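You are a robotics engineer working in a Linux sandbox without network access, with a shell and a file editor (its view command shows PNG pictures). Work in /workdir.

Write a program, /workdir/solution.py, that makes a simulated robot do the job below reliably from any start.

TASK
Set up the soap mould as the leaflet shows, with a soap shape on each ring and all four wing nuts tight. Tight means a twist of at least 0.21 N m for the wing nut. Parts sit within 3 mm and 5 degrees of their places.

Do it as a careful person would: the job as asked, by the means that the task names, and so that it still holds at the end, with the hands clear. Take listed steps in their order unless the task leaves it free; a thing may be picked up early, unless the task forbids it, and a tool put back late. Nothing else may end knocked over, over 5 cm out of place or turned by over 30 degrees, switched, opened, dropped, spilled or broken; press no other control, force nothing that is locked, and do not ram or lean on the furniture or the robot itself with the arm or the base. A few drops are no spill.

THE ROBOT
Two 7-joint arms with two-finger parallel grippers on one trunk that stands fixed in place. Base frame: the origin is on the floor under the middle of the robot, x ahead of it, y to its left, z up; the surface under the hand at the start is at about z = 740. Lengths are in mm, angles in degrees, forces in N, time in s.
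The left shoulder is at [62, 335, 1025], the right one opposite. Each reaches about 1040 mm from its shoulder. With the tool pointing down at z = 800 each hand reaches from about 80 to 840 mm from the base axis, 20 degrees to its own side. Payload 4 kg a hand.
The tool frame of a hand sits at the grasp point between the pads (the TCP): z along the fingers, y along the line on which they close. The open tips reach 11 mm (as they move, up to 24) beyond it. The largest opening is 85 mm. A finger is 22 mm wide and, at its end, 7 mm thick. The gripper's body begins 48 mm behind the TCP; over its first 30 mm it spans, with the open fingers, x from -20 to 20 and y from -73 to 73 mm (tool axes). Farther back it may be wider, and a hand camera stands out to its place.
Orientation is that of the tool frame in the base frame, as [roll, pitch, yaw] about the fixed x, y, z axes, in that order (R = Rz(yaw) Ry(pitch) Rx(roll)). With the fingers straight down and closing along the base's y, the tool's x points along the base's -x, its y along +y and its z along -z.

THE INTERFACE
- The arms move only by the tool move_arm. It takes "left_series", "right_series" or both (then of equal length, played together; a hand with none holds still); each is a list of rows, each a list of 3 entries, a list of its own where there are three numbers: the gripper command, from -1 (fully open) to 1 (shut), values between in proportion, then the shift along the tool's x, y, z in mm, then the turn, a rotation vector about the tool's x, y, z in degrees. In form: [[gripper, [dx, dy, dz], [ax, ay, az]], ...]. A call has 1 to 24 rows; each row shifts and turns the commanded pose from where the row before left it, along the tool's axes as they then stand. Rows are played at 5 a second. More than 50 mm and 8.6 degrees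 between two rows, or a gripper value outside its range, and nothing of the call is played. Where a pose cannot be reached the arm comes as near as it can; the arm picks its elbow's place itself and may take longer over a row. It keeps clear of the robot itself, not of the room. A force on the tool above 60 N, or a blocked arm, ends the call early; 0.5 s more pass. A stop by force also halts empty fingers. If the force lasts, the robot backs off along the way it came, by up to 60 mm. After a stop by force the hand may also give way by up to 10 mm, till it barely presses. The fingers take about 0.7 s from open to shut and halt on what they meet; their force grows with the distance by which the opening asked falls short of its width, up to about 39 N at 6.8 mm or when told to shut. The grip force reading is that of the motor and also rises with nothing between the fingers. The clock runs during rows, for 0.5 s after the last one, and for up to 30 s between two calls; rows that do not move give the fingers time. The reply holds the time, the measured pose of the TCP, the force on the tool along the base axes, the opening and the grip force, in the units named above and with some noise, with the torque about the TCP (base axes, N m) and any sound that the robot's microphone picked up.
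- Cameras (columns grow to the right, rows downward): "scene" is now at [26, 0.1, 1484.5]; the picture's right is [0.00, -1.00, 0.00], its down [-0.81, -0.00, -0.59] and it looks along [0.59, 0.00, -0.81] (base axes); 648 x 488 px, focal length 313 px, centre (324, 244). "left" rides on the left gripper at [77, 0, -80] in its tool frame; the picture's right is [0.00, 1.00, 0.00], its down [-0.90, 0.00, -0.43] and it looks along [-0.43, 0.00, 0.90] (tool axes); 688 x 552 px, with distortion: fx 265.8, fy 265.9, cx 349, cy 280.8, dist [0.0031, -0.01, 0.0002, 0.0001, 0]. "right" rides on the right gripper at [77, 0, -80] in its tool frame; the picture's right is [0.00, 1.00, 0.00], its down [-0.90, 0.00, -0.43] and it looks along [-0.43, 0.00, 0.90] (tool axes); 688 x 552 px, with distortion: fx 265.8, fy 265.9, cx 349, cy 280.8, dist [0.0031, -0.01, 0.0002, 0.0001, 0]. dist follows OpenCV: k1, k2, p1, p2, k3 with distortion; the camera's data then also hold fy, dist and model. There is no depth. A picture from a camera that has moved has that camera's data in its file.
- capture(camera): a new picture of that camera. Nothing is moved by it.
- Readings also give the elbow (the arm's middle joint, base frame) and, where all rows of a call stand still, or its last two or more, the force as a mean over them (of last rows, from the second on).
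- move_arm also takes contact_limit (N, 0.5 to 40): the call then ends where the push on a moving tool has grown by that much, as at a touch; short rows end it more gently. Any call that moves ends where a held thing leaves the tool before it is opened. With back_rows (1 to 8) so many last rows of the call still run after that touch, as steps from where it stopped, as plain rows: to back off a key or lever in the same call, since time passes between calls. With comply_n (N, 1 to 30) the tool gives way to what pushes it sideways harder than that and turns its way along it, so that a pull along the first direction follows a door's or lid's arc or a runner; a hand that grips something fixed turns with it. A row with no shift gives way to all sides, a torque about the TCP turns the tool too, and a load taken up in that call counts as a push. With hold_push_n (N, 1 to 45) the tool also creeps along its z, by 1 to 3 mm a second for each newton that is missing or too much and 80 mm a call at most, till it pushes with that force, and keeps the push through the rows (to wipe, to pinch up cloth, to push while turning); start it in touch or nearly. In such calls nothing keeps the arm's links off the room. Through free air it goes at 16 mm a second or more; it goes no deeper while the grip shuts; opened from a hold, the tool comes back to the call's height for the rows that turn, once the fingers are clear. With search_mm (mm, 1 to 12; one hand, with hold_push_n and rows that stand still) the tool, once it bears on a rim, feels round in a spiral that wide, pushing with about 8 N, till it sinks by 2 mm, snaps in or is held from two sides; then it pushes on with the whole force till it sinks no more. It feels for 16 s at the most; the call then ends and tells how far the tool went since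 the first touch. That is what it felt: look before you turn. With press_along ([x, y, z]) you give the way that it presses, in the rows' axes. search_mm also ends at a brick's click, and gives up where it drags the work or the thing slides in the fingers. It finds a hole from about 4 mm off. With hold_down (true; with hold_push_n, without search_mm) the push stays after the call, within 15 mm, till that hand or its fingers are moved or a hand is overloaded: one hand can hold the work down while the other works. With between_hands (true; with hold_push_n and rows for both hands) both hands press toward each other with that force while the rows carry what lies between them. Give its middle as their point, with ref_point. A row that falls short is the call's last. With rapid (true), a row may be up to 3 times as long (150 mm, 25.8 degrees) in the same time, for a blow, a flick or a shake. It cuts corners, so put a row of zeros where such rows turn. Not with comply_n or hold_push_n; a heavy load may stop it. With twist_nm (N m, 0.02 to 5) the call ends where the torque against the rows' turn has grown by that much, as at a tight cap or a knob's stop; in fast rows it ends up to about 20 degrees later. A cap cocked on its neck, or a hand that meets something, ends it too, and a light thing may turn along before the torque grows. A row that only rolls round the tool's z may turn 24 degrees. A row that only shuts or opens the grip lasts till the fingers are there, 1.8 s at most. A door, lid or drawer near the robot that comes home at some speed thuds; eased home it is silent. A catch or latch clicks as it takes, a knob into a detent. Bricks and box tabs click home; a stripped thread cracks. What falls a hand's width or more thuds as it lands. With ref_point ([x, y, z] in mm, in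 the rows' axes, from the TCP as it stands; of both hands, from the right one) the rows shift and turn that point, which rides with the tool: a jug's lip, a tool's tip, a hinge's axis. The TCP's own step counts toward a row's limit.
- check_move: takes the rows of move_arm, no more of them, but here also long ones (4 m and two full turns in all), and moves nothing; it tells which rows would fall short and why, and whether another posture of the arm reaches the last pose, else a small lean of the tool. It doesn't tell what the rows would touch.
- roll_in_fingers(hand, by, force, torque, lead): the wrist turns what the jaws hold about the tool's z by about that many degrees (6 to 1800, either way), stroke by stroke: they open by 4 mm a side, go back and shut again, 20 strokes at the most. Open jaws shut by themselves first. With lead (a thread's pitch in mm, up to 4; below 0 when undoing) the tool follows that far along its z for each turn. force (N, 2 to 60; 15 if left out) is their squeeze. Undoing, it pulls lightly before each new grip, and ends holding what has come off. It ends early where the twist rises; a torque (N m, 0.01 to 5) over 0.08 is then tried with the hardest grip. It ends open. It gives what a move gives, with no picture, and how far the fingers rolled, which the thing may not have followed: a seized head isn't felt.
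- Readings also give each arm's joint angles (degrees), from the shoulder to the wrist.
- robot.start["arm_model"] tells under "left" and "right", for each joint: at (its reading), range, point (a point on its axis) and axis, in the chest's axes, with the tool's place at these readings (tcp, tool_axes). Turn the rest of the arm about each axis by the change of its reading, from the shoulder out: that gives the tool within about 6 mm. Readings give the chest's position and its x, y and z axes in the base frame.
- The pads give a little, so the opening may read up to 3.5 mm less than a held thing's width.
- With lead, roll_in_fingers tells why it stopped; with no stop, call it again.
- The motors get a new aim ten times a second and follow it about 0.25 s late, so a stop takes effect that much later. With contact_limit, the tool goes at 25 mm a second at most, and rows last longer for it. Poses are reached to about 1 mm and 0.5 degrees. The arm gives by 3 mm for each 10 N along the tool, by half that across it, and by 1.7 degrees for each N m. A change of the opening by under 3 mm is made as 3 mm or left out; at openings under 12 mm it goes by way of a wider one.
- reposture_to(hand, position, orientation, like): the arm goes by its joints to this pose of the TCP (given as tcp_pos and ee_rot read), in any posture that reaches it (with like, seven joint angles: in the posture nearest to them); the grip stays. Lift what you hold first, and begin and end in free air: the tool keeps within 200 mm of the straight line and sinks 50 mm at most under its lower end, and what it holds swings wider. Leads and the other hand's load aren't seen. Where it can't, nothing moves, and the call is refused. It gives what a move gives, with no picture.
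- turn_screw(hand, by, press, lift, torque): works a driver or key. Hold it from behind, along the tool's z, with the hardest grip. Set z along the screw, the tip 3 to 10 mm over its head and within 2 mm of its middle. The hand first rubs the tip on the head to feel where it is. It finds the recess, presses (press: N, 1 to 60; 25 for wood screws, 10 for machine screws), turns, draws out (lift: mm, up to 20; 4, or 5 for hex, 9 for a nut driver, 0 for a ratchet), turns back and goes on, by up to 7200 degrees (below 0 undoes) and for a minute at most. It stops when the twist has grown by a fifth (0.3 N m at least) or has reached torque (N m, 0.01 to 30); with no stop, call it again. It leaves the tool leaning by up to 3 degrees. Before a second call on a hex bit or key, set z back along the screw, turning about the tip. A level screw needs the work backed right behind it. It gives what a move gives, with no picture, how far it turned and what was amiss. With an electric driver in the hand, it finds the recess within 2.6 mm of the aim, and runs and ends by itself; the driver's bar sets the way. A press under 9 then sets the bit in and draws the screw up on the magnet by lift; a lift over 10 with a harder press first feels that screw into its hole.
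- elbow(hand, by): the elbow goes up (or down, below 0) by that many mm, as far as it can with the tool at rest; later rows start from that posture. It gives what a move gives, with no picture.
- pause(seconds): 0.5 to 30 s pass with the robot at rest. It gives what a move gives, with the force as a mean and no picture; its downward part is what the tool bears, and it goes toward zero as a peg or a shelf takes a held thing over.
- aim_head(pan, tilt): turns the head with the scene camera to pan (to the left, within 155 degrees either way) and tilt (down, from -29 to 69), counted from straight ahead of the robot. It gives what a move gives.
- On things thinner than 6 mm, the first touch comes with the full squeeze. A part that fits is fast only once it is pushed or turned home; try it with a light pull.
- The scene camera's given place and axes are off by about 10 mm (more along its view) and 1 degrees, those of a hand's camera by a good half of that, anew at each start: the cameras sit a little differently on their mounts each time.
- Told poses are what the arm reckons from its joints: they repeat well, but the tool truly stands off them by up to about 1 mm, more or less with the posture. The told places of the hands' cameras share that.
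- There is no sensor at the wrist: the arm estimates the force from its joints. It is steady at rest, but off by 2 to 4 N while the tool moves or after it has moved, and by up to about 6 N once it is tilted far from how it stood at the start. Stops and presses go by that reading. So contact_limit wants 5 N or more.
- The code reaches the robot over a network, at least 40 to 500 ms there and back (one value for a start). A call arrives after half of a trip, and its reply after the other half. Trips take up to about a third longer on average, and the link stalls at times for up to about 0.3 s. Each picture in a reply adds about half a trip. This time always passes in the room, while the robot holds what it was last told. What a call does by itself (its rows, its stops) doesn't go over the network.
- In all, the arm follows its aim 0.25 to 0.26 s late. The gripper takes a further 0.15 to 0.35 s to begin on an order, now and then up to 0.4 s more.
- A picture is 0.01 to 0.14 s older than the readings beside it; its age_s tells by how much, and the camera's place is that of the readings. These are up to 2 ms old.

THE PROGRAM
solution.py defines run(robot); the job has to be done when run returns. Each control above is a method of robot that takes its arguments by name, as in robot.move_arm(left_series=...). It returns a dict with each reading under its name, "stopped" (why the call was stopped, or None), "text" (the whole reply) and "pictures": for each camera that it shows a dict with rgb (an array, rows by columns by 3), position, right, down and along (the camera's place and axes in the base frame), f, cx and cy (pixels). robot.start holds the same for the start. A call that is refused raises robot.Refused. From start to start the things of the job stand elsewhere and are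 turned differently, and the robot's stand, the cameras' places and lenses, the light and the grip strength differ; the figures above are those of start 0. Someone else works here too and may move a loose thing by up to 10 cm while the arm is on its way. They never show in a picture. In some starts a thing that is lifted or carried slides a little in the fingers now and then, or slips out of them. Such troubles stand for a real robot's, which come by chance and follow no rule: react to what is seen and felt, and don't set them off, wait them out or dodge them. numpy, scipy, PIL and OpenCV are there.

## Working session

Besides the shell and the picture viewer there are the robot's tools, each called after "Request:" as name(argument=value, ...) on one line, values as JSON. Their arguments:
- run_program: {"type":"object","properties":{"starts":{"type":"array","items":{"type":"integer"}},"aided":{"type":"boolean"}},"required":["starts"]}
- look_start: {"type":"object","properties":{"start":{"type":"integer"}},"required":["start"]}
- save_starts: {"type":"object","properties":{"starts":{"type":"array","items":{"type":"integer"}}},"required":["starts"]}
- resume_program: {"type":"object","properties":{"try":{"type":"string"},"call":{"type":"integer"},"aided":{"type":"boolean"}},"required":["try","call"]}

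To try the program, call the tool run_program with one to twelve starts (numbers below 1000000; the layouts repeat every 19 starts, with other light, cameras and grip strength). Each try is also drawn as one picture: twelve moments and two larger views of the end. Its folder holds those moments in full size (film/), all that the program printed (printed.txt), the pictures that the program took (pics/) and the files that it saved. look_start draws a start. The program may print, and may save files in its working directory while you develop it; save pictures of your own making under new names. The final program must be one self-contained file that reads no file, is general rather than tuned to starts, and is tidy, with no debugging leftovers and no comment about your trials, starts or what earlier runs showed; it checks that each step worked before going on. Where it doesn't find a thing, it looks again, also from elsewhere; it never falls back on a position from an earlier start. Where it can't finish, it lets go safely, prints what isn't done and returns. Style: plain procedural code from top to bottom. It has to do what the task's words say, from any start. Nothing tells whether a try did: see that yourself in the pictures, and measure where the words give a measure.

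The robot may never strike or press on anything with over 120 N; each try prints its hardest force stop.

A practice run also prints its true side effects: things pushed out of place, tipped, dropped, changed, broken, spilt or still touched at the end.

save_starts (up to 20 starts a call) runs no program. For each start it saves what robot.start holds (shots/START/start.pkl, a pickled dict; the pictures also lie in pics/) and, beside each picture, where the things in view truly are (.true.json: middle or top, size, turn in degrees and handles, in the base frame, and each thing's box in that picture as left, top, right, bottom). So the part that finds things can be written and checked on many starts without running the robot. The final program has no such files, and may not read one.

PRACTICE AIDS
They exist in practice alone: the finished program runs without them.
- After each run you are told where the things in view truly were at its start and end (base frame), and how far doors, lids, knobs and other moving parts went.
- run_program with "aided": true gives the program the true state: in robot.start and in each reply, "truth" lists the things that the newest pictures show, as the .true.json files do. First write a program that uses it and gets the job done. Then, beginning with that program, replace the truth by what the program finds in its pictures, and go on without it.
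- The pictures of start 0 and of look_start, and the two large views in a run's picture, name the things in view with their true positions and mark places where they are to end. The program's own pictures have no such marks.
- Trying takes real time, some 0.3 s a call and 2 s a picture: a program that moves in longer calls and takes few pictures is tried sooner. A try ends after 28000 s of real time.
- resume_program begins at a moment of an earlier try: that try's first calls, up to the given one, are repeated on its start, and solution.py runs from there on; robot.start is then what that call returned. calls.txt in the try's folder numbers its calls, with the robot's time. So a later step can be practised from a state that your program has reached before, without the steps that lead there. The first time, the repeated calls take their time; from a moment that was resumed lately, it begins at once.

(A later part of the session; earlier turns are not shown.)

```bash
cd /workdir; python3 - <<'E'
import cv2,glob,numpy as np
ims=[]
for d in sorted(glob.glob('/workdir/runs/037_*')):
    f=sorted(glob.glob(d+'/pics/*_left.png')+glob.glob(d+'/pics/*_right.png'),key=lambda p:int(p.split('/')[-1].split('_')[0]))[-3]
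    im=cv2.imread(f)[0:400,110:590].copy(); cv2.putText(im,d[-3:],(5,28),0,1,(0,0,255),2); ims.append(im)
cv2.imwrite('/workdir/dev/end37b.png',np.vstack([np.hstack(ims[i:i+4]) for i in (0,4,8)]))
E
sed -n '1,/^def tighten/p' src/g_nuts.py | grep -n "TIGHT\|twist\|torque"; cmp solution.py runs/037_start247/solution.py && echo "solution.py is the file that ran"; grep -c "# dev\|open(\|pickle\|truth" solution.py; grep -n "^import\|^from" solution.py
```

```text
5:TIGHT = 0.5         # N m: over twice what is asked, as the arm reads a twist only roughly
24:    return steps_to(start, twisted(start, (0, 0, height - start[2, 3], 0, 0, -np.radians(by))), -by)
28:    """Turns on in small steps while the nut resists. True once it resists with the twist wanted.
29:    idle: what the twist reads with nothing to turn."""
30:    twists = []
31:    while wound(hand) < 160 and len(twists) < 22 and (len(twists) < 4 or np.mean(twists[-3:]) > 0.12):
33:        twists.append(arms[hand]['twist'] - idle)
34:        if len(twists) > 2 and np.mean(twists[-3:]) > TIGHT:
35:            print('      snug', round(idle, 2), np.round(twists, 2))  # dev
37:    print('      not snug', round(idle, 2), np.round(twists, 2))  # dev
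45:        idle.append(arms[hand]['twist'])
51:        resists = follow(robot, hand, spun(hand, np.clip(80 - start, 30, 180), height - 1.5), twist_nm=0.35)
53:        print('      stroke', _, round(wound(hand)), arms[hand]['twist'], idle[-1], arms[hand]['force'], bool(resists), arms[hand]['joints'][2])  # dev
solution.py is the file that ran
0
7:from contextlib import suppress
8:from itertools import product
10:import cv2
11:import numpy as np
12:from scipy.linalg import block_diag
13:from scipy.optimize import least_squares
14:from scipy.spatial import ConvexHull
15:from scipy.spatial.transform import Rotation
```

View /workdir/dev/end37b.png

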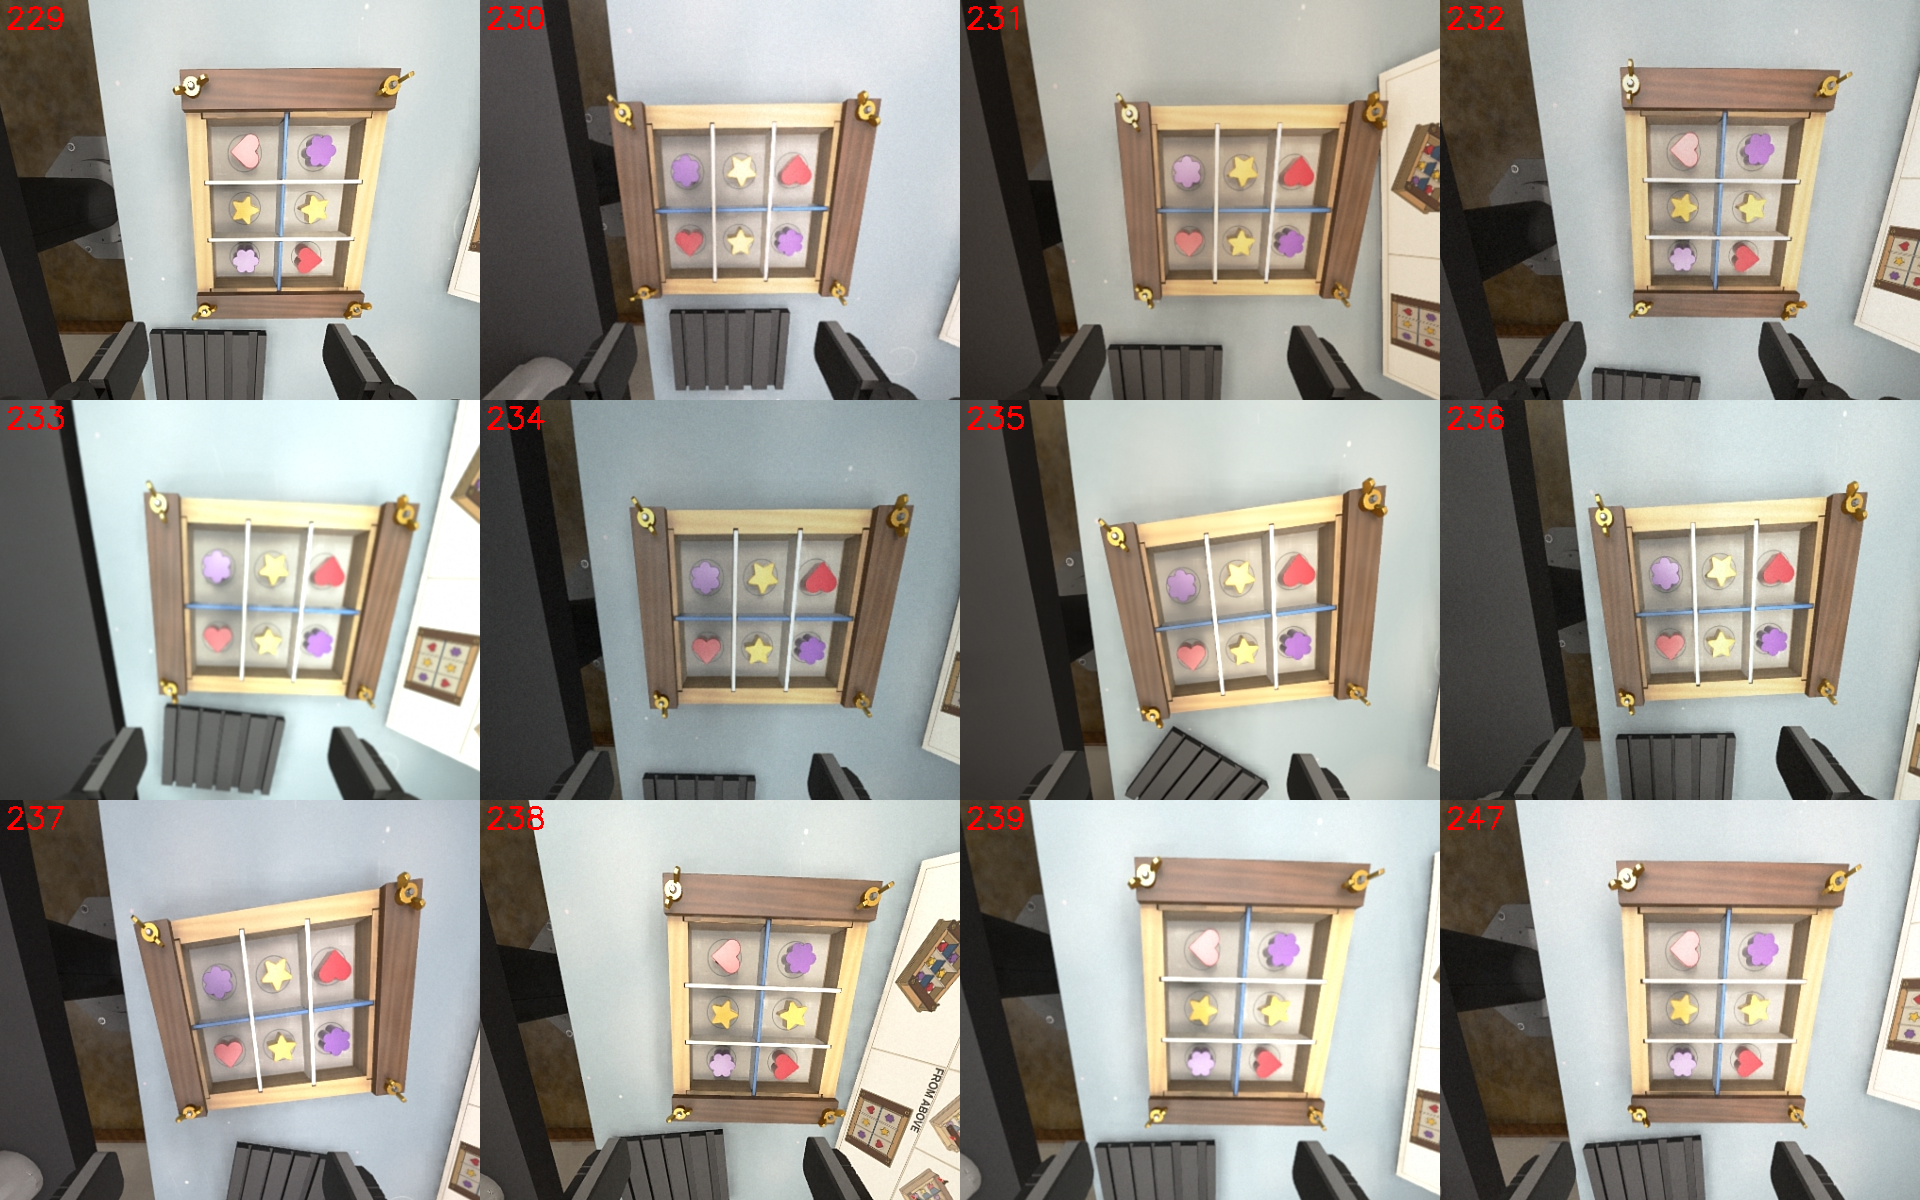

